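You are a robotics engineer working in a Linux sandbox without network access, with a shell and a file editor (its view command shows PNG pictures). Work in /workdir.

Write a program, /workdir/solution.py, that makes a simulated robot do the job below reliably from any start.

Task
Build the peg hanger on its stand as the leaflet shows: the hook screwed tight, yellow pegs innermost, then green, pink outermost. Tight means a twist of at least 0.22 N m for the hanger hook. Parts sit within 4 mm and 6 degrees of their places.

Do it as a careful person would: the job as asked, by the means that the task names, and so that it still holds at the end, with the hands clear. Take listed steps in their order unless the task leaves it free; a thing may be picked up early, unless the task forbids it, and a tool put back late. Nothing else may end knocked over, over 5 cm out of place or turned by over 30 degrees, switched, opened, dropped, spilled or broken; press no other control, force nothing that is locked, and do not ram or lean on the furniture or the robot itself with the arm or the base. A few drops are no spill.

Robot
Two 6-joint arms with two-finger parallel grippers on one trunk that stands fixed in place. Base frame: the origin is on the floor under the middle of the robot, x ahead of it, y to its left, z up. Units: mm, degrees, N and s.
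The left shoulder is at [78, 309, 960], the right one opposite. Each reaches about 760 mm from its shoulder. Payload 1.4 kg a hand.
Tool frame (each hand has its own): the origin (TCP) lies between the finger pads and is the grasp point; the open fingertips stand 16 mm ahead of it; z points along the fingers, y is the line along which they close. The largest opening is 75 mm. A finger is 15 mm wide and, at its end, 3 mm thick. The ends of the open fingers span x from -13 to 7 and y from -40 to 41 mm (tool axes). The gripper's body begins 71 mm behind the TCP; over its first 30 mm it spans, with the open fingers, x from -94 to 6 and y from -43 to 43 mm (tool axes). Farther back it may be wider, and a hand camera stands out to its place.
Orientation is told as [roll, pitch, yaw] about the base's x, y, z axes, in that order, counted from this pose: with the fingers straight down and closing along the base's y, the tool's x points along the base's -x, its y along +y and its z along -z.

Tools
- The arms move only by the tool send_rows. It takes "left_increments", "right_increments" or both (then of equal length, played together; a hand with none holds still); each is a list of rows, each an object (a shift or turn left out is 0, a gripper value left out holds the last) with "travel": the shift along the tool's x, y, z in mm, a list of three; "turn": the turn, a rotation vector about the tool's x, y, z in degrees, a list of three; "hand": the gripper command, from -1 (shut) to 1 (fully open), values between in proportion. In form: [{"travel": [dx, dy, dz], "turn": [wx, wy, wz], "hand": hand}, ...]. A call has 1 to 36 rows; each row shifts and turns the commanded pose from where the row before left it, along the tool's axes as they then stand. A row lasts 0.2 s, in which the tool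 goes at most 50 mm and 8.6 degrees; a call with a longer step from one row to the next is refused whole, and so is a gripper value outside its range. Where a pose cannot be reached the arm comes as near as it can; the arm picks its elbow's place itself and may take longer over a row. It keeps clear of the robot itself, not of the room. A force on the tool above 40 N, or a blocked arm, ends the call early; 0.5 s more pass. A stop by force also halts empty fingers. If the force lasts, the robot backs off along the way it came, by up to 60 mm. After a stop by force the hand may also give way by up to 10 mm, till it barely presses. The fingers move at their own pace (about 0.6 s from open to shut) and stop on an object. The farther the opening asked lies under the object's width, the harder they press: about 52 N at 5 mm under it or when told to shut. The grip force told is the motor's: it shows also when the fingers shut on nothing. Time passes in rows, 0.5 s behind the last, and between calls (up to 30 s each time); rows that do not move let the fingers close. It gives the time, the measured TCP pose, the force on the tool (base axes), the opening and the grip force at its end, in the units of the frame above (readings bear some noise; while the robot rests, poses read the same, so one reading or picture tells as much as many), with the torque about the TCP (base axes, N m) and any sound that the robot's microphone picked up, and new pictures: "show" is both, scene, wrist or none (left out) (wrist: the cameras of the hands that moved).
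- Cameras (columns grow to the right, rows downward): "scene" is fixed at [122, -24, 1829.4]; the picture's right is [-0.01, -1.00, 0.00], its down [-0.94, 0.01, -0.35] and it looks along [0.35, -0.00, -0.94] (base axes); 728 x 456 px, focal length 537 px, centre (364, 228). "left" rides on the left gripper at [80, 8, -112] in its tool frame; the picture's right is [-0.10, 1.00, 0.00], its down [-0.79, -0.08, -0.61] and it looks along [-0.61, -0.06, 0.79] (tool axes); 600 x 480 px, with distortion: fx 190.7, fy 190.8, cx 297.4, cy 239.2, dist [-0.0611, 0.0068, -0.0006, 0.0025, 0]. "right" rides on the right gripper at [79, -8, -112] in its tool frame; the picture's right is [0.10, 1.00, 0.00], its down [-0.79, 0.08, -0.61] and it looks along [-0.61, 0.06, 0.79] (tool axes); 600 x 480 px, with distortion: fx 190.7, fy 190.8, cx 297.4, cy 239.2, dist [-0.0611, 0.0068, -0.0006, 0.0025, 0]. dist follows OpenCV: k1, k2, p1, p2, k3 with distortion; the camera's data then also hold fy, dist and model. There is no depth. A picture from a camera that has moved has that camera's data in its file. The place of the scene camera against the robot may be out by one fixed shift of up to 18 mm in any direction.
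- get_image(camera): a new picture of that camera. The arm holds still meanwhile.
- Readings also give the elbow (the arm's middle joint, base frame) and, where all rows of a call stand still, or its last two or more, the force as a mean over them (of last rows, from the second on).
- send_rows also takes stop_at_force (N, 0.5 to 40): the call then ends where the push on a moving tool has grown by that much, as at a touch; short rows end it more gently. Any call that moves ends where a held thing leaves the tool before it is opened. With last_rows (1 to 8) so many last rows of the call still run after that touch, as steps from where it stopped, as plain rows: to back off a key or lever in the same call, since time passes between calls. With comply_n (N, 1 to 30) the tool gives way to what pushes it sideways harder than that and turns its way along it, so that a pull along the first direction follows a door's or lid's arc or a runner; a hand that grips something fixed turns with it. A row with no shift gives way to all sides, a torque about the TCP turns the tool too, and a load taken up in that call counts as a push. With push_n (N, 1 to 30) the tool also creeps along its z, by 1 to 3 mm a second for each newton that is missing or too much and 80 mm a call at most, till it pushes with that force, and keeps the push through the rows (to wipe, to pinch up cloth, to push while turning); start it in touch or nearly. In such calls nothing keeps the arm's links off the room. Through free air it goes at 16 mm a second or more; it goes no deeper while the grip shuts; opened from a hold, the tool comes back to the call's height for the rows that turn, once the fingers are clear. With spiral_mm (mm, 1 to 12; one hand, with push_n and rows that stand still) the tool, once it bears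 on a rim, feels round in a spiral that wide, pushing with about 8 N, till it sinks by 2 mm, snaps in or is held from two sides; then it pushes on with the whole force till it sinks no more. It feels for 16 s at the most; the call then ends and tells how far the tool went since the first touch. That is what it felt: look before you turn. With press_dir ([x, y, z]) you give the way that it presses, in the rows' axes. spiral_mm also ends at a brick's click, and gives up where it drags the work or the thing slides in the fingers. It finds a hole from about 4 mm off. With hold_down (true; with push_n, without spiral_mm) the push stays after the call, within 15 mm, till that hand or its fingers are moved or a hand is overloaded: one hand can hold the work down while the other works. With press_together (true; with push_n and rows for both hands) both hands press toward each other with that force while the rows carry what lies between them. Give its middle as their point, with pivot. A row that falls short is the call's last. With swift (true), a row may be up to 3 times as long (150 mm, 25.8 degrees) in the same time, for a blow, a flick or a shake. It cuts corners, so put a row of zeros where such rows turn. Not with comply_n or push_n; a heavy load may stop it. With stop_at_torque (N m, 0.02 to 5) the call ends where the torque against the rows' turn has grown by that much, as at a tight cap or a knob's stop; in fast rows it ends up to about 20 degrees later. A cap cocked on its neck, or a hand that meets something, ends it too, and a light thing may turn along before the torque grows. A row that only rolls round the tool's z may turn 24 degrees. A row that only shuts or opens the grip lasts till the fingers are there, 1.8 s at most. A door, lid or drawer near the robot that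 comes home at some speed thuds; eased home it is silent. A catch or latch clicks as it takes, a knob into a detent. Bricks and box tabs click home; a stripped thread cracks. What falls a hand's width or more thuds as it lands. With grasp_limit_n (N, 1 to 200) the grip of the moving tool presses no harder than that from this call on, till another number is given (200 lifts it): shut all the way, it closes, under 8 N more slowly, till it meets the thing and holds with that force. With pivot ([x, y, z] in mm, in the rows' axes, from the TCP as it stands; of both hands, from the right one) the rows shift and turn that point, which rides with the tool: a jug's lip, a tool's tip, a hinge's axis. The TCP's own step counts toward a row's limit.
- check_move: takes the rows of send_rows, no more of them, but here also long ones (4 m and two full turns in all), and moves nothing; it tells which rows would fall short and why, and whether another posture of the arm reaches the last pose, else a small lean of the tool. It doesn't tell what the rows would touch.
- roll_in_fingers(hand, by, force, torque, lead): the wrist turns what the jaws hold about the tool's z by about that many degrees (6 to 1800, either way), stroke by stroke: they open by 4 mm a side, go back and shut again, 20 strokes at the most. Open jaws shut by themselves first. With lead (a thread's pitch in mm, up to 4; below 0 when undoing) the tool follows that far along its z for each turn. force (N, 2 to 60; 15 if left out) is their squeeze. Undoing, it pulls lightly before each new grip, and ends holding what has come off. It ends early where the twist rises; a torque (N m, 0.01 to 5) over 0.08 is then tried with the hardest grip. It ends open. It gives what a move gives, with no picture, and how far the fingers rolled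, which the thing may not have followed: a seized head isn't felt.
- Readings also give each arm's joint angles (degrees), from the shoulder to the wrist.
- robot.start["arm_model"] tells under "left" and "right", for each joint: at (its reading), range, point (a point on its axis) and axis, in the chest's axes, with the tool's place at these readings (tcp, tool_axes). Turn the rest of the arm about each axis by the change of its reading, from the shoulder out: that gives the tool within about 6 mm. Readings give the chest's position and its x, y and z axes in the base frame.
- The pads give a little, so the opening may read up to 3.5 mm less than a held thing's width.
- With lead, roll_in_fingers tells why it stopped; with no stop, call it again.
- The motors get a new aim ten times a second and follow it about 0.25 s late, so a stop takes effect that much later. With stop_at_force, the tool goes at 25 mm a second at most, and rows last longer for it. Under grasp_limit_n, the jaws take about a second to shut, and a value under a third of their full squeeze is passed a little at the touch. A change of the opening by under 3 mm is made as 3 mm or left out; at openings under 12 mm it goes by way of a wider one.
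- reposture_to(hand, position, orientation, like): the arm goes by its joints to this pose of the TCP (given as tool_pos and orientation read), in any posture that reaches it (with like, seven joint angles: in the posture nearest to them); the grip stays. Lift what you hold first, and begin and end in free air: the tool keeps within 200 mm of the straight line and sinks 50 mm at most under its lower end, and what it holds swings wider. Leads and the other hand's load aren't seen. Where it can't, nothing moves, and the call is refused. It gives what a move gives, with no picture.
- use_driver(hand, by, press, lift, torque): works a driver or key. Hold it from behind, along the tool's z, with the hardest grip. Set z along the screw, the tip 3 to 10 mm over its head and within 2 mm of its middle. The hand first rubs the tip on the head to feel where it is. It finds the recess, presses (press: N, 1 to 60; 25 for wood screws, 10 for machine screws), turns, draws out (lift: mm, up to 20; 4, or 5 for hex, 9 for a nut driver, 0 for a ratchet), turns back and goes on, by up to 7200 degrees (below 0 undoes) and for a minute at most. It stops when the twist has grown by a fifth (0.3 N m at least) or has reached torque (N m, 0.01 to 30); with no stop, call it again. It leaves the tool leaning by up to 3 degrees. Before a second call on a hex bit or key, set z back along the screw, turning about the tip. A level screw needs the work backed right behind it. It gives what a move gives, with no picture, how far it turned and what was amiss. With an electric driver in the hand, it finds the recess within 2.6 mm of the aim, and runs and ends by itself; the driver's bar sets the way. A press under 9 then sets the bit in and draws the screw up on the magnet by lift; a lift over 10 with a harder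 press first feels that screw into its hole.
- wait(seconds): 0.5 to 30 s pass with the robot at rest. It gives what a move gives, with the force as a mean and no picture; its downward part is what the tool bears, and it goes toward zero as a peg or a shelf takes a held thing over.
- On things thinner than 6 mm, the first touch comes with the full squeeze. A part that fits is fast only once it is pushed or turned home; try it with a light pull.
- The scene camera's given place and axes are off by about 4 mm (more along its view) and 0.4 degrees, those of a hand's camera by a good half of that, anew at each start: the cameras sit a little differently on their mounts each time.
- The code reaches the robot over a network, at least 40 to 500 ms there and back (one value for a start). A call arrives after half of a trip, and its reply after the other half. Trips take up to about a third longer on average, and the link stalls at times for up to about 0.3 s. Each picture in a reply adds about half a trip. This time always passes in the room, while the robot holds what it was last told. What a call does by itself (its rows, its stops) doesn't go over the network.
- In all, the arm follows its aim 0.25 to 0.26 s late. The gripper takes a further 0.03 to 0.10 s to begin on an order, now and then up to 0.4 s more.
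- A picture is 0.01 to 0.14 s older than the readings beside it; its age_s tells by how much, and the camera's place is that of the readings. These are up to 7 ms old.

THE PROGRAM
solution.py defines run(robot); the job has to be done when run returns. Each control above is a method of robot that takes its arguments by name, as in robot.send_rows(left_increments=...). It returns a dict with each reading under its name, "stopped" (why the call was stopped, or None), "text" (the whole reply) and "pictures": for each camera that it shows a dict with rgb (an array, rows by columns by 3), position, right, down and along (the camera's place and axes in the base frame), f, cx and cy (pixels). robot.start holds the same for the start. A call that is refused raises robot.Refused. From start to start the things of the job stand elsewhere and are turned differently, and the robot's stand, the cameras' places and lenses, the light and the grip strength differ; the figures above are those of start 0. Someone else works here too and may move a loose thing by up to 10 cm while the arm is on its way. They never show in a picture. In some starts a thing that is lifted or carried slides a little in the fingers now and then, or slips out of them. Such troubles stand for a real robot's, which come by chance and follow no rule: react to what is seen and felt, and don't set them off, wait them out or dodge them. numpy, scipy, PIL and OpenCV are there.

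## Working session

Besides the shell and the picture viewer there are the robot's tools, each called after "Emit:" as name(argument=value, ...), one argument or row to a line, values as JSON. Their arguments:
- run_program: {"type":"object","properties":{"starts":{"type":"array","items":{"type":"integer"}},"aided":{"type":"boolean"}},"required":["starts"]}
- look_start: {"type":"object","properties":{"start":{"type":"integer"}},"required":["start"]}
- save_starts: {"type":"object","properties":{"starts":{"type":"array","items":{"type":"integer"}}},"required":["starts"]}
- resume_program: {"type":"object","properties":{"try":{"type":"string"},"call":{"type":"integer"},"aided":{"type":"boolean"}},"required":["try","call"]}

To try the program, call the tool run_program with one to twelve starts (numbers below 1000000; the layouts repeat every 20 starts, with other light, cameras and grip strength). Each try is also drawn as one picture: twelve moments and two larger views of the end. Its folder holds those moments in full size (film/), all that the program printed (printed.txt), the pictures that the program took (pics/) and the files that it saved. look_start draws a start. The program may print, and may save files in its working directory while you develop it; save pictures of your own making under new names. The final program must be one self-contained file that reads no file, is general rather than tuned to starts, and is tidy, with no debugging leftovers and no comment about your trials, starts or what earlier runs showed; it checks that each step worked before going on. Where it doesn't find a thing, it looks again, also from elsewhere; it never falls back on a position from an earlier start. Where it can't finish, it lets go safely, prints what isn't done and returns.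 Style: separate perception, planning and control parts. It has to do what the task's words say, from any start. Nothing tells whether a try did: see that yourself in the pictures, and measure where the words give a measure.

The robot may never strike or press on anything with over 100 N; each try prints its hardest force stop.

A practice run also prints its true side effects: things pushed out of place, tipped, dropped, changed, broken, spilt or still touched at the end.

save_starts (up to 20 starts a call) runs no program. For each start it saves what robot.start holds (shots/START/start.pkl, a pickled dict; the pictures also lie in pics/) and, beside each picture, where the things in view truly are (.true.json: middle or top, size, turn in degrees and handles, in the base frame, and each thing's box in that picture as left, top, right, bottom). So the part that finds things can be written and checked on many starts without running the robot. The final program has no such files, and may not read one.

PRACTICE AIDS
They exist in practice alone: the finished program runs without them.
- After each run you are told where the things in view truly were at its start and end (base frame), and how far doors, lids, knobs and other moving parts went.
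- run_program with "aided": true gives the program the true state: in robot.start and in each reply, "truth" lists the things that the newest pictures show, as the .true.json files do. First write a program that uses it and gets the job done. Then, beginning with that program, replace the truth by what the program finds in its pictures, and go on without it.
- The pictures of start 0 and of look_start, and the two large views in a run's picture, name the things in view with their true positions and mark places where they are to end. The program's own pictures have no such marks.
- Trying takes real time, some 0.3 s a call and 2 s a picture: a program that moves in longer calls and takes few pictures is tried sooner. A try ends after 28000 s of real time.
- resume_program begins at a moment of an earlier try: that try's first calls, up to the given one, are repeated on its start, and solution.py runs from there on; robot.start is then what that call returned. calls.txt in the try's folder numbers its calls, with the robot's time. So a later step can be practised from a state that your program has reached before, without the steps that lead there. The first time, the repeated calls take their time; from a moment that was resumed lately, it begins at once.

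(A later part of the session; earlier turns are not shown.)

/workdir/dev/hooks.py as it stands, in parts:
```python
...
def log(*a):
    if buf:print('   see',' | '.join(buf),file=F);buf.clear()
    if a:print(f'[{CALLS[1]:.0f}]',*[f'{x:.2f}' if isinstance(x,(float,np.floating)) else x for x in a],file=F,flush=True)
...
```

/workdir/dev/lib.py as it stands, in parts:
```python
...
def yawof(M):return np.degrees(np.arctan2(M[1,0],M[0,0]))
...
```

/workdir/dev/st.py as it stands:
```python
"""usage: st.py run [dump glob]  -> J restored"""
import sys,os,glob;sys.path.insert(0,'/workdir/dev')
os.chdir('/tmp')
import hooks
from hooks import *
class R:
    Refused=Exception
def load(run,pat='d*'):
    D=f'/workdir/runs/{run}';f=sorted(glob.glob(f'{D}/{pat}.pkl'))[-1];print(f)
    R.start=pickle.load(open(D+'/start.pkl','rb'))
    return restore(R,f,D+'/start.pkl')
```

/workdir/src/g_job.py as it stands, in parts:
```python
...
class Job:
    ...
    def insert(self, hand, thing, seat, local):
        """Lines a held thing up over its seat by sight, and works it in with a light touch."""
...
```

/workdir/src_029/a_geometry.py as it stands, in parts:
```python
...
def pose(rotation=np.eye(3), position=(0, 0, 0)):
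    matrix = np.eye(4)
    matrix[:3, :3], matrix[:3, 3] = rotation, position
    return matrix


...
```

```bash
cd /workdir; for d in runs/029_start*; do echo "== $d $(cat $d/printed.txt | tr '\n' ' ')"; grep -E "SETBACK|FIND|FOUND|JUDGE.*False|Traceback|thud" $d/log.txt | cut -c1-120; done; cat > dev/m4.py <<'E'
import sys;sys.path.insert(0,'/workdir/dev')
from st import *
import io,contextlib,re
for D in sorted(glob.glob(f'/workdir/runs/{sys.argv[1]}_start*')):
    with contextlib.redirect_stdout(io.StringIO()):J=load(D.split('/')[-1])
    W=J.world;m=lambda a:(a-45+45)%90-45
    L=open(D+'/log.txt').read();ask=re.findall(r'askew (\S+)',L)
    print(D[-7:],'stand',W.pose(J.stand)[:2,3].round(1),f'{m(yawof(W.pose(J.stand))):.1f}','square',J.square is not None and f'{m(yawof(J.square)):.1f}','hub',f'{m(yawof(W.pose(J.hub))):.1f}','arms',np.array([m(yawof(W.pose(a))) for a in J.arms]).round(1),' '.join(a[:-1] for a in ask))
    for s,l in W.limbs.items():print('       ',s,W.belief.mean[l.offsets].round(1),W.belief.mean[l.shift].round(1),W.belief.mean[l.footing].round(1))
E
python3 dev/m4.py 029
```

```text
== runs/029_start63 
[165] SETBACK the blue arm has moved
[247] SETBACK the blue arm has moved
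[1862] JUDGE green peg [ 4.77 -4.14  0.1 ] 0.27 False
== runs/029_start67 
[567] SETBACK the white hook has moved
[1753] SETBACK stopped in row 5 (left hand): the arm was blocked; the commanded pose is now the measured one
[1762] SETBACK stopped in row 9 (left hand): the arm was blocked; the commanded pose is now the measured one
[1824] JUDGE green peg [ 1.05 -4.84 -0.51] 2.96 False
== runs/029_start71 
[223] SETBACK the blue arm does not go in
[301] JUDGE blue arm [-1.86  2.21  4.61] 2.54 False
[1725] JUDGE green peg [ 4.14 -2.63  0.04] 1.47 False
[1772] JUDGE yellow peg [ 0.79  8.76 -3.71] 3.58 False
== runs/029_start75 
== runs/029_start78 
[1203] JUDGE yellow peg [ 2.66 -3.06 -0.06] 0.28 False
[1539] JUDGE green peg [ 4.52 -3.02  0.74] 0.09 False
== runs/029_start79 
[1575] SETBACK the green peg does not go in
[1616] JUDGE green peg [ 3.36 -3.88 -0.22] 1.83 False
[1960] JUDGE pink peg [ 2.23 -3.71  0.07] 1.43 False
== runs/029_start80 
[185] JUDGE blue arm [ 3.44  1.47 12.57] 7.11 False
[582] FOUND white hook [593.55 174.19 740.03] [0. 0. 1.] -105.24 
[582] SETBACK the white hook is not where it was
[1615] JUDGE green peg [ 4.81 -4.7   0.41] 1.17 False
[1955] JUDGE pink peg [ 4.91 -5.35  0.32] 1.68 False
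[2236] JUDGE pink peg [-0.92 -4.99 -5.16] 8.54 False
[2292] SETBACK no way to bring the pink peg to its place
[2313] SETBACK the pink peg was missed by the fingers
[2318] FIND ['pink peg']
[2327] FOUND pink peg [638.63 100.75 875.12] [-0.03  0.01  1.  ] 132.97 seat
== runs/029_start81 
[1605] JUDGE green peg [ 1.97 -7.06 -0.47] 2.37 False
[1986] JUDGE pink peg [ 2.3  -5.06 -0.23] 2.06 False
== runs/029_start82 
== runs/029_start83 
[133] SETBACK the blue arm has moved
[151] SETBACK the blue arm has moved
[207] JUDGE blue arm [3.45 1.43 8.87] 7.91 False
[257] SETBACK the blue arm has moved
[316] SETBACK the blue arm has moved
[325] SETBACK the blue arm has moved
[339] SETBACK the blue arm has moved
[1777] JUDGE green peg [ 4.9  -3.65  0.73] 0.32 False
[2125] JUDGE pink peg [ 2.56 -3.15  0.95] 1.76 False
== runs/029_start86 
[1527] JUDGE green peg [ 0.98 -4.55 -0.24] 1.97 False
== runs/029_start92 
[74] FOUND white hub [605.65 197.31 739.93] [-0. -0.  1.] -12.57 
[74] SETBACK the white hub is not where it was
start63 stand [534.1  -0.6] -0.2 square 1.1 hub 1.6 arms [1.5 2.3 1.7 1.1] -0.1 0.4 0.6 -0.2 2.8 -0.8 -2.3 -0.0 0.3 0.1 0.2 0.3
        left [ 0.6 -0.2 -0.5 -4.5  1.2  2.4] [-22.5   1.4   4.2] [ 0.6  0.1 -0.4 -0.1 -0.   0. ]
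        right [ 0.2  0.2  0.2 -2.4 -0.5  3.1] [-7.2 -5.7  1.1] [-0.5 -0.3 -0.3  0.1 -1.   0. ]
start67 stand [534.9   0.3] -2.3 square -0.2 hub 0.2 arms [-0.3 -1.7 -0.2  0.1] 0.2 1.2 0.0 1.5 4.6 -0.3 -0.6 -0.5 0.0 0.5 -0.2 -0.1
        left [-0.7  0.5  0.4  7.8 -1.3  0.4] [35.8  0.4 -3.3] [ 0.3  0.6  1.4  0.4 -0.7  0. ]
        right [-0.1 -0.2  0.4 -0.6 -0.7  2.5] [-1.9 -2.2 -0.9] [-0.6 -0.3 -0.2  0.  -0.9  0. ]
start71 stand [534.6   1.3] -1.7 square 1.2 hub 0.1 arms [1.  0.6 0.9 0.1] 0.0 -0.0 1.7 -1.1 0.6 -0.2 -0.8 -0.7 0.1 0.5 1.1 0.7 0.1
        left [ 0.8 -0.1  0.5 -0.3  2.4 -1.7] [ 1.7 -2.2  2.6] [ 0.4  0.   0.3 -0.1 -0.4  0. ]
        right [ 0.8  0.4  0.2 -0.6  1.9  4.7] [-1.6 -0.9  0.7] [-0.2  0.3 -0.4  0.2 -1.2  0. ]
start75 stand [535.1  -1.5] -1.9 square 0.6 hub 1.9 arms [1.2 0.9 1.7 0.4] -1.6 -2.1 0.2 0.8 1.4 -2.5 -1.6 0.2 -0.1 0.8 -0.8 -1.4
        left [ 0.5  0.4  0.1  2.6  0.4 -1.1] [15.2  0.3  0.5] [ 0.3 -0.   0.6 -0.2 -0.6  0. ]
        right [ 0.  -0.2 -0.4 -0.2  0.7 -0.3] [-4.   1.4 -0.5] [-0.1 -0.1  0.1  0.1 -0.3  0. ]
start78 stand [532.9  -2.8] -1.9 square -0.2 hub 0.8 arms [0.7 0.5 0.5 0.7] 0.2 -1.1 -0.6 0.3 1.8 0.4 0.0 1.0 1.5 0.0 -0.6 1.0
        left [ 0.1  0.7 -0.2 -4.  -1.2  0.6] [-14.2   3.5   5.2] [ 0.6  0.3 -0.6  0.1 -1.1  0. ]
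        right [-0.6  0.5  0.3  3.4 -1.3  3.4] [14.2 -4.4 -2.1] [-0.6 -0.4 -0.7 -0.1 -1.5  0. ]
start79 stand [533.3   1.3] -1.2 square 0.3 hub 1.4 arms [1.  1.  1.3 1.4] 0.1 0.2 1.8 0.5 3.9 0.2 -0.8 0.7 0.8 0.6 -0.9 0.5
        left [ 0.4  0.6  0.  -1.3  0.8 -0.2] [-4.9  2.   4.1] [ 0.7 -0.2 -0.2 -0.1 -1.   0. ]
        right [-0.3  0.8 -0.1 -0.8 -0.8  1.3] [-5.1  0.7  1.2] [-0.8  0.  -0.5  0.  -1.3  0. ]
start80 stand [530.8  -0.9] -1.5 square 1.0 hub -0.8 arms [-0.4 -1.5 -1.1 -0.3] 1.4 1.8 -1.7 0.4 1.8 -0.5 -1.0 0.3 1.6 0.3 0.3 0.0
        left [ 0.8  0.2 -0.  -0.1  1.8 -2.6] [-0.8 -1.5  2.5] [-0.1 -0.1  0.1 -0.1 -0.7  0. ]
        right [-0.6 -0.2  0.5  1.1 -0.8 -2.6] [1.2 2.  0.7] [-0.   0.2  0.3  0.1 -0.7  0. ]
start81 stand [535.    0.2] -0.7 square 0.8 hub 1.3 arms [1.4 1.2 1.2 1. ] -2.2 1.6 1.6 -0.5 1.3 1.2 -0.7 2.0 1.9 -1.0 1.4 -0.0
        left [ 0.8  0.5 -0.1  2.7  1.2 -2.3] [13.6  1.8  1.9] [ 0.2  0.2  0.4 -0.3 -0.3  0. ]
        right [-0.2  0.2  0.1 -1.7 -0.3  0.1] [-6.5  0.5  1.5] [-0.6 -0.2 -0.2  0.2 -0.8  0. ]
start82 stand [532.9  -1.7] -2.9 square 0.5 hub 0.4 arms [ 0.3 -0.3  0.3  0.3] -2.5 -0.9 -1.4 -0.1 1.7 1.2 -1.7 -0.4 -0.4 0.3 -0.5 -0.6
        left [ 0.3  0.7  0.   1.5 -0.8 -2.4] [10.6  2.   4.6] [-0.1 -0.1  0.6 -0.  -0.2  0. ]
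        right [-0.   0.3 -0.6  0.4  1.3 -1.1] [-3.8  4.   1.2] [-0.3 -0.2 -0.   0.3 -0.5  0. ]
start83 stand [535.    0.1] -0.4 square 0.3 hub 2.2 arms [1.5 1.7 1.6 1.1] 1.1 -1.4 -0.5 2.0 3.6 0.2 -0.4 0.9 0.2 -0.7 -0.1 0.9
        left [ 0.8 -0.3 -0.6 -4.5  1.4  2.5] [-20.5   3.5   2.2] [ 0.6  0.4 -0.  -0.2 -0.3  0. ]
        right [-0.1  0.1  0.2 -2.4 -0.6  3.1] [-7.9 -4.  -0.5] [-0.4 -0.2 -0.3  0.1 -1.1  0. ]
start86 stand [533.7   1.6] -0.8 square 1.8 hub 2.4 arms [1.3 2.6 2.1 2. ] -1.4 -4.6 -0.9 -1.6 0.4 -0.8 -1.3 0.9 0.4 0.5 -0.0 -0.0
        left [ 0.8  0.5 -0.3 -0.3  2.1  1.7] [-0.5  1.1  2.9] [ 0.4 -0.1  0.1 -0.2 -0.6  0. ]
        right [ 0.4  0.2 -0.3 -0.9  0.9  0.8] [-6.   2.5 -0.8] [-0.5  0.  -0.4 -0.  -0.9  0. ]
start92 stand [530.5   0.5] -1.4 square 1.3 hub 1.4 arms [1.1 1.2 0.  1.6] -0.7 -1.9 0.3 -0.4 0.1 -0.2 0.4 0.3 0.5 0.0 -0.1 -0.6
        left [ 0.2  0.5 -0.1 -0.7  1.1 -2.5] [-5.2 -3.7  5.1] [ 0.  -0.   0.4 -0.  -0.5  0. ]
        right [1.  0.2 0.2 2.3 1.9 0.6] [ 8.7 -1.6  0.5] [-0.2  0.3 -0.1  0.2 -0.6  0. ]
```

```bash
cd /workdir && ls && wc -l src/*.py && diff -rq src src_029; cat dev/build.py; cat dev/full.py
```

```text
bak
dev
log.txt
pics
runs
shots
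solution.py
src
src_025
src_026
src_027
src_028
src_029
src_bak1
start0
v
   316 src/a_geometry.py
   131 src/b_parts.py
   323 src/c_perception.py
   402 src/d_world.py
   386 src/e_planning.py
   171 src/f_control.py
   571 src/g_job.py
  2300 total
"""concatenates src into a self-contained solution.py without the development hooks"""
import ast,glob,re,sys
HOOKS={'LOG','TRACE','SHOW','NOTE','DUMP'}
text=''.join(open(f).read() for f in sorted(glob.glob('/workdir/src/[a-z]_*.py')))
drop=set()
for node in ast.walk(ast.parse(text)):
    if isinstance(node,ast.FunctionDef) and node.name in HOOKS or isinstance(node,ast.Expr) and isinstance(node.value,ast.Call) and getattr(node.value.func,'id','') in HOOKS:
        drop|=set(range(node.lineno,node.end_lineno+1))
text='\n'.join(l for i,l in enumerate(text.split('\n'),1) if i not in drop)
text=re.sub(r'\n{4,}','\n\n\n',text).rstrip()+'\n'
tree=ast.parse(text)
names=[n.id for n in ast.walk(tree) if isinstance(n,ast.Name)]+[n.attr for n in ast.walk(tree) if isinstance(n,ast.Attribute)]
for n in ast.walk(tree):
    if isinstance(n,(ast.FunctionDef,ast.ClassDef)) and n.name not in names and not n.name.startswith('__') and n.name!='run':print('unused',n.name)
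    if isinstance(n,ast.Name) and isinstance(n.ctx,ast.Store) and names.count(n.id)==1 and n.id!='_':print('unused',n.id,n.lineno)
out=sys.argv[1] if len(sys.argv)>1 else '/workdir/solution.py'
open(out,'w').write(text);print(out,text.count('\n'),'lines; longest',max(map(len,text.split('\n'))))
import sys;sys.path.insert(0,'/workdir/dev')
import hooks
from hooks import *
def run(robot):
    J=job(robot)
    try:J.build()
    except Exception:log(traceback.format_exc());print(traceback.format_exc())
    log('END')
```

```bash
cd /workdir && cat src/g_job.py
```

```text
# ======================================================================================
# The job
# ======================================================================================

PARKED = np.array([-55.0, 5, 95, 80, 90, 0])
QUARTERS, ALL_ROUND = range(0, 360, 90), range(0, 360, 15)
# Where a hand goes to look, told for the left one: x, y, z, heading and tilt.
FIRST_LOOKOUTS = ((370, 250, 960, 0, 35), (450, 330, 930, -50, 30), (400, 110, 910, -15, 40))
MORE_LOOKOUTS = ((560, 300, 930, -10, 40), (520, 170, 1000, -20, 15), (430, 30, 1000, -45, 10), (430, 420, 930, 25, 30))
# The same, from the foot of the stand.
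HANGER_LOOKOUTS = ((-110, 40, 200, -10, 35), (-10, 130, 200, -65, 35))
# The torque read includes the joints' friction, so the hook is pulled well past the 0.22 N m that make it tight.
SNUG, TIGHT, AMPLY_TIGHT = 0.2, 0.35, 0.48
# How far the hub can turn either way on its tenon.
HUB_PLAY = 2.6


def peg_seat(base, x, y, z):
    return Seat(base, [at(x, y, z + PEG_HEAD, yaw) for yaw in ALL_ROUND], PEG_LENGTH - PEG_HEAD, -PEG_LENGTH * Z)


@dataclass
class Step:
    """One step of the job: how to tell that it is done, how to work on it, and how many goes it may take."""
    name: str
    done: callable
    work: callable
    goes: int


class Job:
    def __init__(self, robot):
        self.robot, self.world = robot, World(robot.start)
        self.planner = Planner(self.world)
        self.hands = {side: Hand(robot, self.world, side) for side in self.world.limbs}
        new = self.world.new
        self.leaflet, self.rack, self.stand = new(LEAFLET, "white"), new(RACK, "wood"), new(STAND, "wood", loose=False)
        self.hub, self.hook, self.rails = new(HUB, "white"), new(HOOK, "white"), new(RAILS, "wood")
        self.arms = [new(ARM, "blue") for _ in range(4)]
        self.pegs = {colour: [new(PEG, colour) for _ in range(4)] for colour in PEG_COLOURS}
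        self.holes = [peg_seat(self.rack, x, y, RACK_TOP) for x, y in RACK_HOLES]
        self.tenon = Seat(self.stand, [at(z=POST_TOP, yaw=yaw) for yaw in QUARTERS], TENON_TOP - POST_TOP, np.zeros(3))
        self.sockets = [Seat(self.hub, [at(yaw=yaw) @ at(SOCKET - TONGUE, 0, HUB_TOP + ARM_THICK)],
                             -TONGUE_END - ARM_THICK, np.array([TONGUE, 0, TONGUE_END])) for yaw in QUARTERS]
        self.stud = Seat(self.hub, [at(z=STUD_TOP - 1.5, yaw=yaw) for yaw in ALL_ROUND], 1.5, np.zeros(3), screw=70)
        self.rings = {colour: [peg_seat(arm, x, 0, 0) for arm in self.arms] for colour, x in zip(PEG_COLOURS, RINGS)}
        self.surveyed = self.inspected = self.tight = False
        self.screwed, self.fumbles, self.latest, self.square = 0.0, 0, None, None

    # ---- The leaflet's steps

    def steps(self):
        def mounting(name, things, seats, spare=()):
            locked = not spare and self.screwed > 150
            return Step(name, lambda: locked or all(map(self.world.filled, seats)), lambda: self.mount(things, seats, spare),
                        10 + 5 * len(seats))

        yield Step("find the parts", lambda: self.surveyed, self.survey, 4)
        yield mounting("put the hub on the stand", [self.hub], [self.tenon])
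        yield mounting("put the arms into the hub", self.arms, self.sockets)
        yield Step("check the arms", lambda: self.inspected or self.hook.holder or self.screwed, self.inspect, 8)
        yield mounting("put the hook on the hub", [self.hook], [self.stud])
        yield Step("screw the hook tight", lambda: self.tight, self.tighten, 10)
        for colour, pegs in self.pegs.items():
            yield mounting(f"hang the {colour} pegs", pegs, self.rings[colour], self.holes)
        yield Step("check the hanger", lambda: self.inspected, self.inspect, 8)

    def open_steps(self):
        return [step for step in self.steps() if not step.done()]

    def build(self):
        """Works on the first open step, and after a setback gets clear and goes on, until all is done or one will not go."""
        goes, trouble = collections.Counter(), None
        for step in iter(lambda: next(iter(self.open_steps()), None), None):
            goes[step.name] += 1
            if goes[step.name] > step.goes:
                print(f"Cannot {step.name}: {trouble or 'it does not come right'}.")
                break
            DUMP(f"{step.name.replace(' ', '_')}_{goes[step.name]}")
            trouble = self.attempt(step.work)
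        for _ in range(4):
            if not self.attempt(self.finish):
                break
        for step in self.open_steps():
            print("Not done:", step.name)

    def attempt(self, work):
        """Does some work and gives the setback that it met, if any."""
        try:
            self.recover()
            work()
        except (Setback, self.robot.Refused) as setback:
            LOG("SETBACK", setback)
            return setback

    def finish(self):
        for thing in self.things_held():
            self.lay_aside(self.hands[thing.holder.side], thing)
        for hand in self.hands.values():
            self.park(hand)

    def next_seat(self, seats, things):
        """The seat to fill next: opposite a filled one, to keep the hanger level, or else the farthest."""
        world = self.world
        supply = np.mean([world.pose(thing)[:3, 3] for thing in things if thing.place is not None], axis=0)

        def urgency(seat):
            spot = apply(world.pose(seat.base), seat.poses[0][:3, 3])
            opposite = seats[(seats.index(seat) + 2) % len(seats)]
            return world.occupant(seat) is not None, world.filled(opposite), spot[0] + 0.3 * norm(spot - supply)

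        return max((seat for seat in seats if not world.filled(seat)), key=urgency)

    def mount(self, things, seats, spare):
        """Carries one of the things to the next seat or, where no single grasp will do, a stage nearer to it."""
        world = self.world
        carry, held = None, next((thing for thing in self.things_held()), None)
        if not held:
            self.find(things)
            if all(map(world.filled, seats)):
                return
        seat = self.next_seat(seats, things)
        if not held and world.occupant(seat) and not self.inspected:
            return self.inspect()
        if not held:
            free = [world.occupant(seat)] if world.occupant(seat) else [thing for thing in things if thing.seat not in seats]
            carry = self.plan(free, seat, spare)
            self.pick(carry)
            held = carry.thing
        if not carry or not self.still_possible(carry):
            carry = self.plan([held], seat, spare, Grasp(inverse(world.grip(held)), held.holder.opening + 1, 1.3))
        self.place(carry)

    def things_held(self):
        return [thing for thing in self.world.things if thing.holder]

    def plan(self, things, seat, stopovers, grip=None):
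        carry = self.planner.plan(things, seat, [other for other in stopovers if not self.world.occupant(other)], grip)
        if carry is None:
            for view in () if grip else self.tour(FIRST_LOOKOUTS):
                self.search(view, fallen=True)
            raise Setback(f"no way to bring the {things[0]} to its place")
        LOG("PLAN", carry.thing, carry.limb.side, carry.score, carry.grasp.width, self.world.pose(carry.thing)[:3, 3], carry.goal.pose[:3, 3], carry.goal.seat is seat, (carry.goal.pose @ carry.grasp.tool)[:3, 2])
        return carry

    def still_possible(self, carry):
        """Whether the thing sits in the fingers about as planned."""
        grip = self.world.grip(carry.thing)
        slip = between(carry.grasp.tool, inverse(grip))
        LOG("grip", slip)
        return norm(slip[:3]) < 4 and norm(slip[3:]) < 5 and np.isfinite(
            ease(carry.limb, (carry.goal.pose @ inverse(grip))[None], carry.goal.depth)[0])

    def recover(self):
        """Gets both hands into free air; a thing that has given trouble time and again is laid aside."""
        for hand in self.hands.values():
            held = self.world.held_by(hand.limb)
            if held and hand.limb.opening < 3:
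                held = self.world.forget(held)
            if hand.refuge is not None:
                if not held:
                    hand.fingers(min(FULL_OPENING, max(hand.limb.opening + 10, 30)))
                hand.withdraw()
            self.fumbles += bool(held)
            if held and self.fumbles > 2:
                self.lay_aside(hand, held)

    # ---- The hook

    def tighten(self):
        """Screws the hook down by quarter turns, with a new grip for each."""
        world, hand = self.world, self.hands["left"]
        for stroke in range(32):
            hook = world.pose(self.hook)
            upright = at(*hook[:3, 3], yaw_of(hook))
            grasp = max(TURNING_GRASPS, key=lambda grasp: free_turn(hand.limb, upright @ grasp.tool, hook[:3, 3]))
            tool = upright @ grasp.tool
            refuge = shifted(tool, 1.4 * way_in(tool))
            if not stroke:
                self.go(hand, refuge, FULL_OPENING)
                self.look_at_hanger(hand, self.hook)
            hand.refuge = hand.limb.joints_for(refuge)
            hand.glide(tool, 12 if stroke else 8, calming=7)
            hand.correct()
            for attempt in range(3):
                self.look_at_hanger(hand, self.hook)
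                tool = pose(upright[:3, :3], world.pose(self.hook)[:3, 3]) @ grasp.tool
                LOG("hook", self.screwed, (inverse(world.pose(self.hub)) @ world.pose(self.hook))[:3, 3], between(hand.tool(), tool), yaw_of(world.pose(self.hub)))
                if norm(between(hand.tool(), tool)[:3]) < 2.2 + 0.5 * attempt:
                    break
                hand.settle(tool, 1.5, 2, tries=2)
            if not hand.grasp(grasp.width):
                raise Setback("the hook was missed by the fingers")
            self.stroke(hand, grasp)
            hand.relax()
            hand.fingers(FULL_OPENING)
            if self.tight:
                return self.retire(hand, self.hook)
        raise Setback("the hook does not come tight")

    def stroke(self, hand, grasp):
        """Turns the hook as far as the arm can swing, or until it is tight."""
        world, before = self.world, hand.tool()
        centre = world.pose(self.hook)[:3, 3]
        height = apply(inverse(world.pose(self.hub)), centre)[2]
        try:
            hand.turn(centre, -np.clip(free_turn(hand.limb, before, centre) - 12, 2, 95), 2.5, SNUG)
        except Resistance:
            self.tight, self.square = self.pull_tight(hand, centre), world.pose(self.hub) @ at(yaw=HUB_PLAY)
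        finally:
            angle = -between(before, hand.tool())[5]
            self.screwed += angle
            hub = world.locate(self.hub)
            local = at(z=max(HOOK_HOME, height - THREAD_PITCH * angle / 360),
                       yaw=yaw_of(inverse(hub[0]) @ hand.tool() @ inverse(grasp.tool)))
            world.put(self.hook, hub[0] @ local, (0.5, 0.5, 0.7, 0.7, 0.7, 3), hub)
            self.hook.seat = self.stud
            LOG("stroke", angle, hand.reply[hand.side + "_torque"], hand.reply[hand.side + "_ft_force"])

    def pull_tight(self, hand, centre):
        """Turns on by small steps while the torque rises; False if it does not, or the arm can go no farther."""
        torques = []
        while len(torques) < 14 and free_turn(hand.limb, hand.tool(), centre) > 3:
            hand.turn(centre, -2, 0)
            torques.append(hand.reply[hand.side + "_torque"][2])
            LOG("pull", torques[-1], hand.limb.opening)
            if min(torques[-2:]) > TIGHT and (torques[-1] > AMPLY_TIGHT or sum(np.greater(torques, TIGHT)) > 4):
                return True
        return False

    # ---- Looking

    def search(self, view, fallen=False):
        """Hunts a picture for all things whose place is unknown: where they belong or, if asked, lying anyhow."""
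        world = self.world
        for thing in (self.leaflet, self.rack, self.stand):
            world.discover(view, [thing], thing.part.rests)
        for thing in (self.hub, self.hook):
            world.discover(view, [thing], [at()])
        if self.surveyed:
            world.discover(view, self.arms, [at(z=ARM_THICK)], support=self.rails)
            for things, seat in [([self.hub], self.tenon), *((self.arms, socket) for socket in self.sockets), ([self.hook], self.stud)]:
                world.expect(view, things, seat)
        else:
            world.discover(view, self.arms, [at(z=RAIL_TOP + ARM_THICK)])
        world.read_holes(view, self.holes + (sum(self.rings.values(), []) if self.tight else []), self.pegs)
        for things in ([self.hub], self.arms, [self.hook], *self.pegs.values()) if fallen else ():
            for support in [None] + [self.rack] * (self.rack.place is not None):
                world.discover(view, things, things[0].part.rests, PROPPED, support)

    def scene(self):
        return self.world.view("scene", self.robot.get_image(camera="scene")["pictures"]["scene"])

    def overview(self):
        for hand in self.hands.values():
            self.park(hand)
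        return self.scene()

    def visits(self, lookouts, origin=(0, 0, 0)):
        """Brings each hand in turn to each of these places."""
        for side, sign in (("right", -1), ("left", 1)):
            hand = self.hands[side]
            for x, y, z, heading, tilt in lookouts:
                self.go(hand, lookout(hand.limb, np.add(origin, (x, sign * y, z)), sign * heading, tilt), FULL_OPENING)
                yield hand

    def tour(self, lookouts):
        """Hand pictures from these places; known things are measured in them, or forgotten if they are not there."""
        world = self.world
        for hand in self.visits(lookouts):
            view = hand.view()
            for thing in sorted(world.known(self.rails), key=lambda thing: (thing is not self.stand, thing.part is PEG)):
                if thing.place is not None and norm(world.pose(thing)[:3, 3] - view.told[:3, 3]) < 480 + thing.part.body.radius:
                    if world.measure(view, thing, None if thing.seat in self.holes else KNOCK) is False:
                        if thing.loose and not thing.seat:
                            world.forget(thing)
            yield view

    def survey(self):
        world = self.world
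        self.search(self.scene())
        for hand in self.hands.values():
            hand.sweep([PARKED])
        self.search(self.scene())
        for view in self.tour(FIRST_LOOKOUTS):
            self.search(view)
        self.find([self.stand, self.rack, self.hub, self.hook, *self.arms, *itertools.chain(*self.pegs.values())])
        self.study_stand(self.hands["left"])
        middle = np.mean([world.pose(arm)[:3, 3] for arm in self.arms], axis=0)
        world.put(self.rails, at(*middle[:2], TABLE, yaw_of(world.pose(self.arms[0]))), RESTING, world.locate(self.arms[0]))
        self.surveyed = True

    def study_stand(self, hand):
        for index, heading in enumerate((-20, -55)):
            self.go(hand, lookout(hand.limb, self.world.pose(self.stand)[:3, 3] + (TENON_TOP + 35) * Z, heading, 35), FULL_OPENING)
            view = hand.view()
            if not self.world.measure(view, self.stand, KNOCK):
                raise Setback("the stand is not where it seemed")
            if not index:
                self.world.square_up(view, self.stand)
            LOG("STAND", self.world.pose(self.stand)[:3, 3], yaw_of(self.world.pose(self.stand)))

    def inspect(self):
        """Looks at the hanger from all sides; a part that no picture shows in its place counts as lost."""
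        world, parts = self.world, self.hanger()
        looks = [self.look_at_hanger(hand, *parts) for hand in self.visits(HANGER_LOOKOUTS, world.pose(self.stand)[:3, 3])]
        for part in parts:
            verdicts = [seen[part] for seen in looks]
            LOG("INSPECT", part, verdicts)
            if part.part is PEG or not self.screwed:
                if False in verdicts and True not in verdicts:
                    self.lose(part, "is no longer in its place")
                if world.stack(part) == [part]:
                    world.judge(part)
        self.inspected = True

    def find(self, things):
        """Looks for those things whose place is unknown, from above and then with each hand."""
        if all(thing.place is not None for thing in things):
            return
        LOG("FIND", [str(thing) for thing in things if thing.place is None])
        for view in itertools.chain([self.overview()], self.tour(MORE_LOOKOUTS), self.tour(FIRST_LOOKOUTS)):
            self.search(view, fallen=True)
            if all(thing.place is not None for thing in things):
                return
        raise Setback(f"the {next(thing for thing in things if thing.place is None)} is nowhere to be seen")

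    def look(self, hand, *things, passing=()):
        """Takes a hand's picture, seeks the stand and these things in it, and measures some others in passing."""
        self.latest, sought = hand.view(), (self.stand, *things)
        things = dict.fromkeys(thing for thing in (*sought, *passing) if thing and thing.place is not None)
        return {thing: self.world.measure(self.latest, thing, KNOCK if thing in sought else None) for thing in things}

    def look_at_hanger(self, hand, *things):
        """The same for the hanger, which sits loosely on the stand and may have rocked, as may its arms."""
        frame = [thing for thing in self.hanger() if thing.part in (HUB, ARM)]
        for thing in frame:
            if thing is self.hub:
                self.world.jostle(thing, (0.1, 0.1, 0.1, 0.7, 0.7, 1))
            else:
                self.world.jostle(thing, (0.05, 0.05, 0.05, 0.1, 0.1, 0.4), TONGUE * X)
        return self.look(hand, *things, passing=frame[::-1])

    def look_at_seat(self, hand, seat, thing=None):
        """The same for a seat and the thing in it, or for a thing on the table."""
        if seat and seat not in self.holes:
            return self.look_at_hanger(hand, seat.base, thing)
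        return self.look(hand, seat.base if seat else thing, passing=[thing] + self.nearby(thing) if thing else ())

    def lose(self, thing, why):
        """Forgets where a thing was, hunts the latest picture for it, and breaks off the step."""
        self.world.forget(thing)
        self.search(self.latest, fallen=True)
        raise Setback(f"the {thing} {why}")

    def nearby(self, thing, count=2):
        place = self.world.pose(thing)[:3, 3]
        others = [other for other in self.world.known(thing, self.leaflet, self.rails) if not other.holder]
        return sorted(others, key=lambda other: norm(self.world.pose(other)[:3, 3] - place))[:count]

    def hanger(self):
        """The parts that are on the stand, the hub first."""
        return self.world.stack(self.stand)[1:]

    # ---- Moving

    def go(self, hand, tool, opening=None):
        for other in self.hands.values():
            if other is not hand:
                self.park(other)
        self.travel(hand, hand.limb.joints_for(tool), opening)

    def travel(self, hand, joints, opening=None):
        waypoints = self.planner.route(hand.limb, joints, opening)
        if waypoints is None:
            raise Setback("no clear way")
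        hand.sweep(waypoints, opening)

    def park(self, hand):
        if np.abs(hand.target - PARKED).max() > 3:
            self.travel(hand, PARKED)

    @staticmethod
    def standoff(tool, thing):
        """Where an empty hand waits before it takes the thing at this pose, and after it lets go."""
        return shifted(tool, way_in(tool) * (1 if thing.part in (PEG, ARM) else 1.4))

    def retire(self, hand, thing):
        hand.refuge = hand.limb.joints_for(self.standoff(hand.tool(), thing))
        hand.withdraw()

    def pick(self, carry):
        world, hand, thing, grasp = self.world, self.hands[carry.limb.side], carry.thing, carry.grasp
        planned, seat = world.pose(thing) @ grasp.tool, thing.seat
        away = way_out(seat.depth if seat else 0, planned)
        self.go(hand, self.standoff(planned, thing), grasp.opening)
        hand.refuge = hand.target
        for attempt in range(5):
            seen = self.look_at_seat(hand, seat, thing)[thing]
            if not attempt and (seen is False or not (seen or seat)):
                self.lose(thing, "is not where it was")
            goal = world.pose(thing) @ grasp.tool
            if seat and thing.part is PEG:
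                goal = pose(planned[:3, :3], goal[:3, 3])
            moved, miss = between(planned, goal), between(hand.tool(), goal)
            LOG("pick", miss, moved)
            if seen is False or norm(moved[:3]) > (14 if attempt else 8) or norm(moved[3:]) > 8:
                raise Setback(f"the {thing} has moved")
            if not attempt:
                hand.settle(shifted(goal, 5 * Z), 4, 4, tries=1)
            elif norm(miss[:2]) > 1.5 + 0.3 * attempt or abs(miss[2]) > 1 + 0.3 * attempt:
                hand.settle(goal, 1.8, 1.5)
            else:
                break
        if not hand.grasp(grasp.width):
            self.lose(thing, "was missed by the fingers")
        self.fumbles = 0
        place, jacobian = world.locate(thing)
        tool = hand.tool()
        centred = shifted(place, tool[:3, 1] * (tool[:3, 1] @ (tool[:3, 3] - (place @ grasp.tool)[:3, 3])))
        world.put(thing, centred, spread(1.2, 2), (place, jacobian), hand.limb)
        hand.refuge = hand.limb.joints_for(shifted(tool, place[:3, 3] - centred[:3, 3] + away))
        if seat and thing.part is PEG:
            self.draw(hand, thing, place)
        hand.withdraw()
        self.check_grip(hand, thing)

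    def draw(self, hand, peg, home):
        """Eases a peg's handles up into its hole; off the middle, they catch under the rim."""
        def lacking(rise):
            return apply(home, (rise - PEG_HANDLES) * Z) - apply(self.world.pose(peg), -PEG_HANDLES * Z)

        for attempt in range(6):
            hand.glide(shifted(hand.tool(), lacking(12)), 3, calming=4)
            hand.correct()
            LOG("draw", attempt, lacking(12))
            hand.glide(shifted(hand.tool(), lacking(28)), 0.7, calming=3, wobble=1.2 + 0.6 * attempt)
            LOG("draw", attempt, lacking(28), hand.reply[hand.side + "_ft_force"])
            if lacking(23)[2] < 0:
                return
        raise Setback(f"the {peg} does not come out")

    def check_grip(self, hand, thing, seat=None, shift=SLIP):
        self.look_at_seat(hand, seat)
        seen = self.world.measure(self.latest, thing, shift)
        if hand.limb.opening < 3 or seen is False and shift is SLIP:
            raise Setback(f"the {thing} is not in the fingers as it should be")

    def place(self, carry):
        world, hand, thing, seat = self.world, self.hands[carry.limb.side], carry.thing, carry.goal.seat
        if seat:
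            local = min(seat.poses, key=lambda local: norm(between(world.pose(seat.base) @ local, carry.goal.pose)))
            self.insert(hand, thing, seat, local)
            if seat.base in self.arms:
                self.straighten(hand, thing)
        else:
            self.set_down(hand, thing, carry.goal.pose)
        place, jacobian = world.locate(thing)
        world.put(thing, place, spread(1.2, 2), (place, jacobian))
        thing.seat, self.inspected = seat, False
        if seat is self.stud:
            self.screwed = 0.0
            self.stroke(hand, carry.grasp)
        hand.relax()
        hand.fingers(carry.grasp.opening)
        if thing in self.hanger():
            world.jostle(self.hub, (0.3, 0.3, 0.2, 1.5, 1.5, 1))
        self.retire(hand, thing)
        if self.look_at_seat(hand, seat, thing)[thing] is False:
            self.lose(thing, "did not stay where it was put")
        LOG("PLACED", thing, between(carry.goal.pose, world.pose(thing)))
        if seat:
            world.judge(thing)

    def straighten(self, hand, peg):
        """With a peg in its ring for a handle, turns the hanger to the middle of its play on the stand."""
        world = self.world
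        askew = np.mean([yaw_of(inverse(self.square @ arm.seat.poses[0]) @ world.pose(arm)) for arm in self.arms if arm.seat])
        LOG("askew", askew)
        if abs(askew) > 0.6:
            spot, centre = world.pose(peg), world.pose(self.hub)[:3, 3]
            before, shift = hand.tool(), between(spot, swung(spot, centre, -np.clip(askew, -3, 3)))[:3]
            hand.glide(shifted(hand.limb.chain(hand.target)[0], shift), 2, calming=6)
            world.swing(self.hub, -askew * np.clip(between(before, hand.tool())[:3] @ shift / (shift @ shift), 0, 1))

    def set_down(self, hand, thing, goal):
        tool = goal @ inverse(self.world.grip(thing))
        self.go(hand, shifted(tool, 0.7 * way_out(0, tool)))
        hand.refuge = hand.target
        self.check_grip(hand, thing)
        hand.glide(shifted(goal, -2 * Z) @ inverse(self.world.grip(thing)), 4, 1)

    def lay_aside(self, hand, thing):
        """Lets a held thing down on a free part of the table, where it has to be found anew."""
        tool = self.planner.resting_place(hand.limb, thing)
        self.go(hand, shifted(tool, way_in(tool)))
        hand.refuge = hand.target
        hand.glide(tool)
        self.world.forget(thing)
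        hand.fingers(FULL_OPENING)
        hand.withdraw()

    def insert(self, hand, thing, seat, local):
        """Lines a held thing up over its seat by sight, and works it in with a light touch."""
        world, peg = self.world, thing.part is PEG

        def home():
            return world.pose(seat.base) @ local

        def tool_for(place, rise, probe=np.zeros(6)):
            return place @ nudge(at(*seat.tip + rise * Z), probe) @ at(*-seat.tip) @ inverse(world.grip(thing))

        def tip_miss():
            return apply(inverse(home()) @ world.pose(thing), seat.tip) - seat.tip

        def astray():
            """Whether the thing has slid off the seat's mouth."""
            at_mouth = seat.tip + max(0, seat.depth - tip_miss()[2]) * Z
            return norm((apply(inverse(home()) @ world.pose(thing), at_mouth) - seat.tip)[:2]) > (8 if peg else 4.8)

        def hover(slack):
            for attempt in range(4):
                hand.settle(tool_for(home(), seat.depth + 8), slack, 3.5, apply(home(), seat.tip + (seat.depth + 8) * Z), 2)
                self.check_grip(hand, thing, seat)
                LOG("hover", tip_miss(), between(home(), world.pose(thing))[3:])
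                if norm(tip_miss()[:2]) < slack + 0.3 * attempt:
                    break
            return home()

        def sink(aim, rise, stride, probes):
            """Goes down until the tip is no higher than this; where it is held up, goes on with the next probe.

            A ring gives way to a peg, so a peg keeps to its first aim.
            """
            for stall, probe in enumerate(probes):
                before = np.inf
                while tip_miss()[2] < before - 2:
                    before = tip_miss()[2]
                    tool = tool_for(aim if peg else home(), max(rise, before - stride), probe)
                    hand.glide(tool, stride / 6, (not peg) + stall / 2, 5)
                    self.check_grip(hand, thing, seat, PIVOT)
                    LOG("sink", stall, tip_miss(), between(home(), world.pose(thing))[3:], between(aim, home()))
                    if astray():
                        return False
                    if tip_miss()[2] < rise + (4 if peg else 2.5):
                        return True
            return False

        bearings = rot(np.outer(137 * np.arange(10), Z)) @ X
        spiral = [np.r_[0.6 * np.sqrt(n) * bearing, 0, 0, (0, 0, 2, -2)[n % 4] * (1 + n // 4)] for n, bearing in enumerate(bearings)]
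        rocking = (np.r_[tip_miss()[:2], 0, 2.2 * bearing] for bearing in bearings)
        self.go(hand, tool_for(home(), seat.depth + 18))
        hand.refuge = hand.target
        self.check_grip(hand, thing, seat)
        for first in range(0, len(spiral), 2):
            aim = hover({PEG: 2.2, HOOK: 1}.get(thing.part, 1.5))
            if sink(aim, max(seat.depth - (9 if peg else 6), 0), 20 if peg else 16, spiral[first:first + 2]):
                if sink(aim, 0, 14 + seat.depth / 3.5, spiral[:6 if peg else 1]) or not peg and sink(aim, 0, 5, rocking):
                    return
                break
        raise Setback(f"the {thing} does not go in")


def run(robot):
    Job(robot).build()


def DUMP(*arguments):
    pass
```

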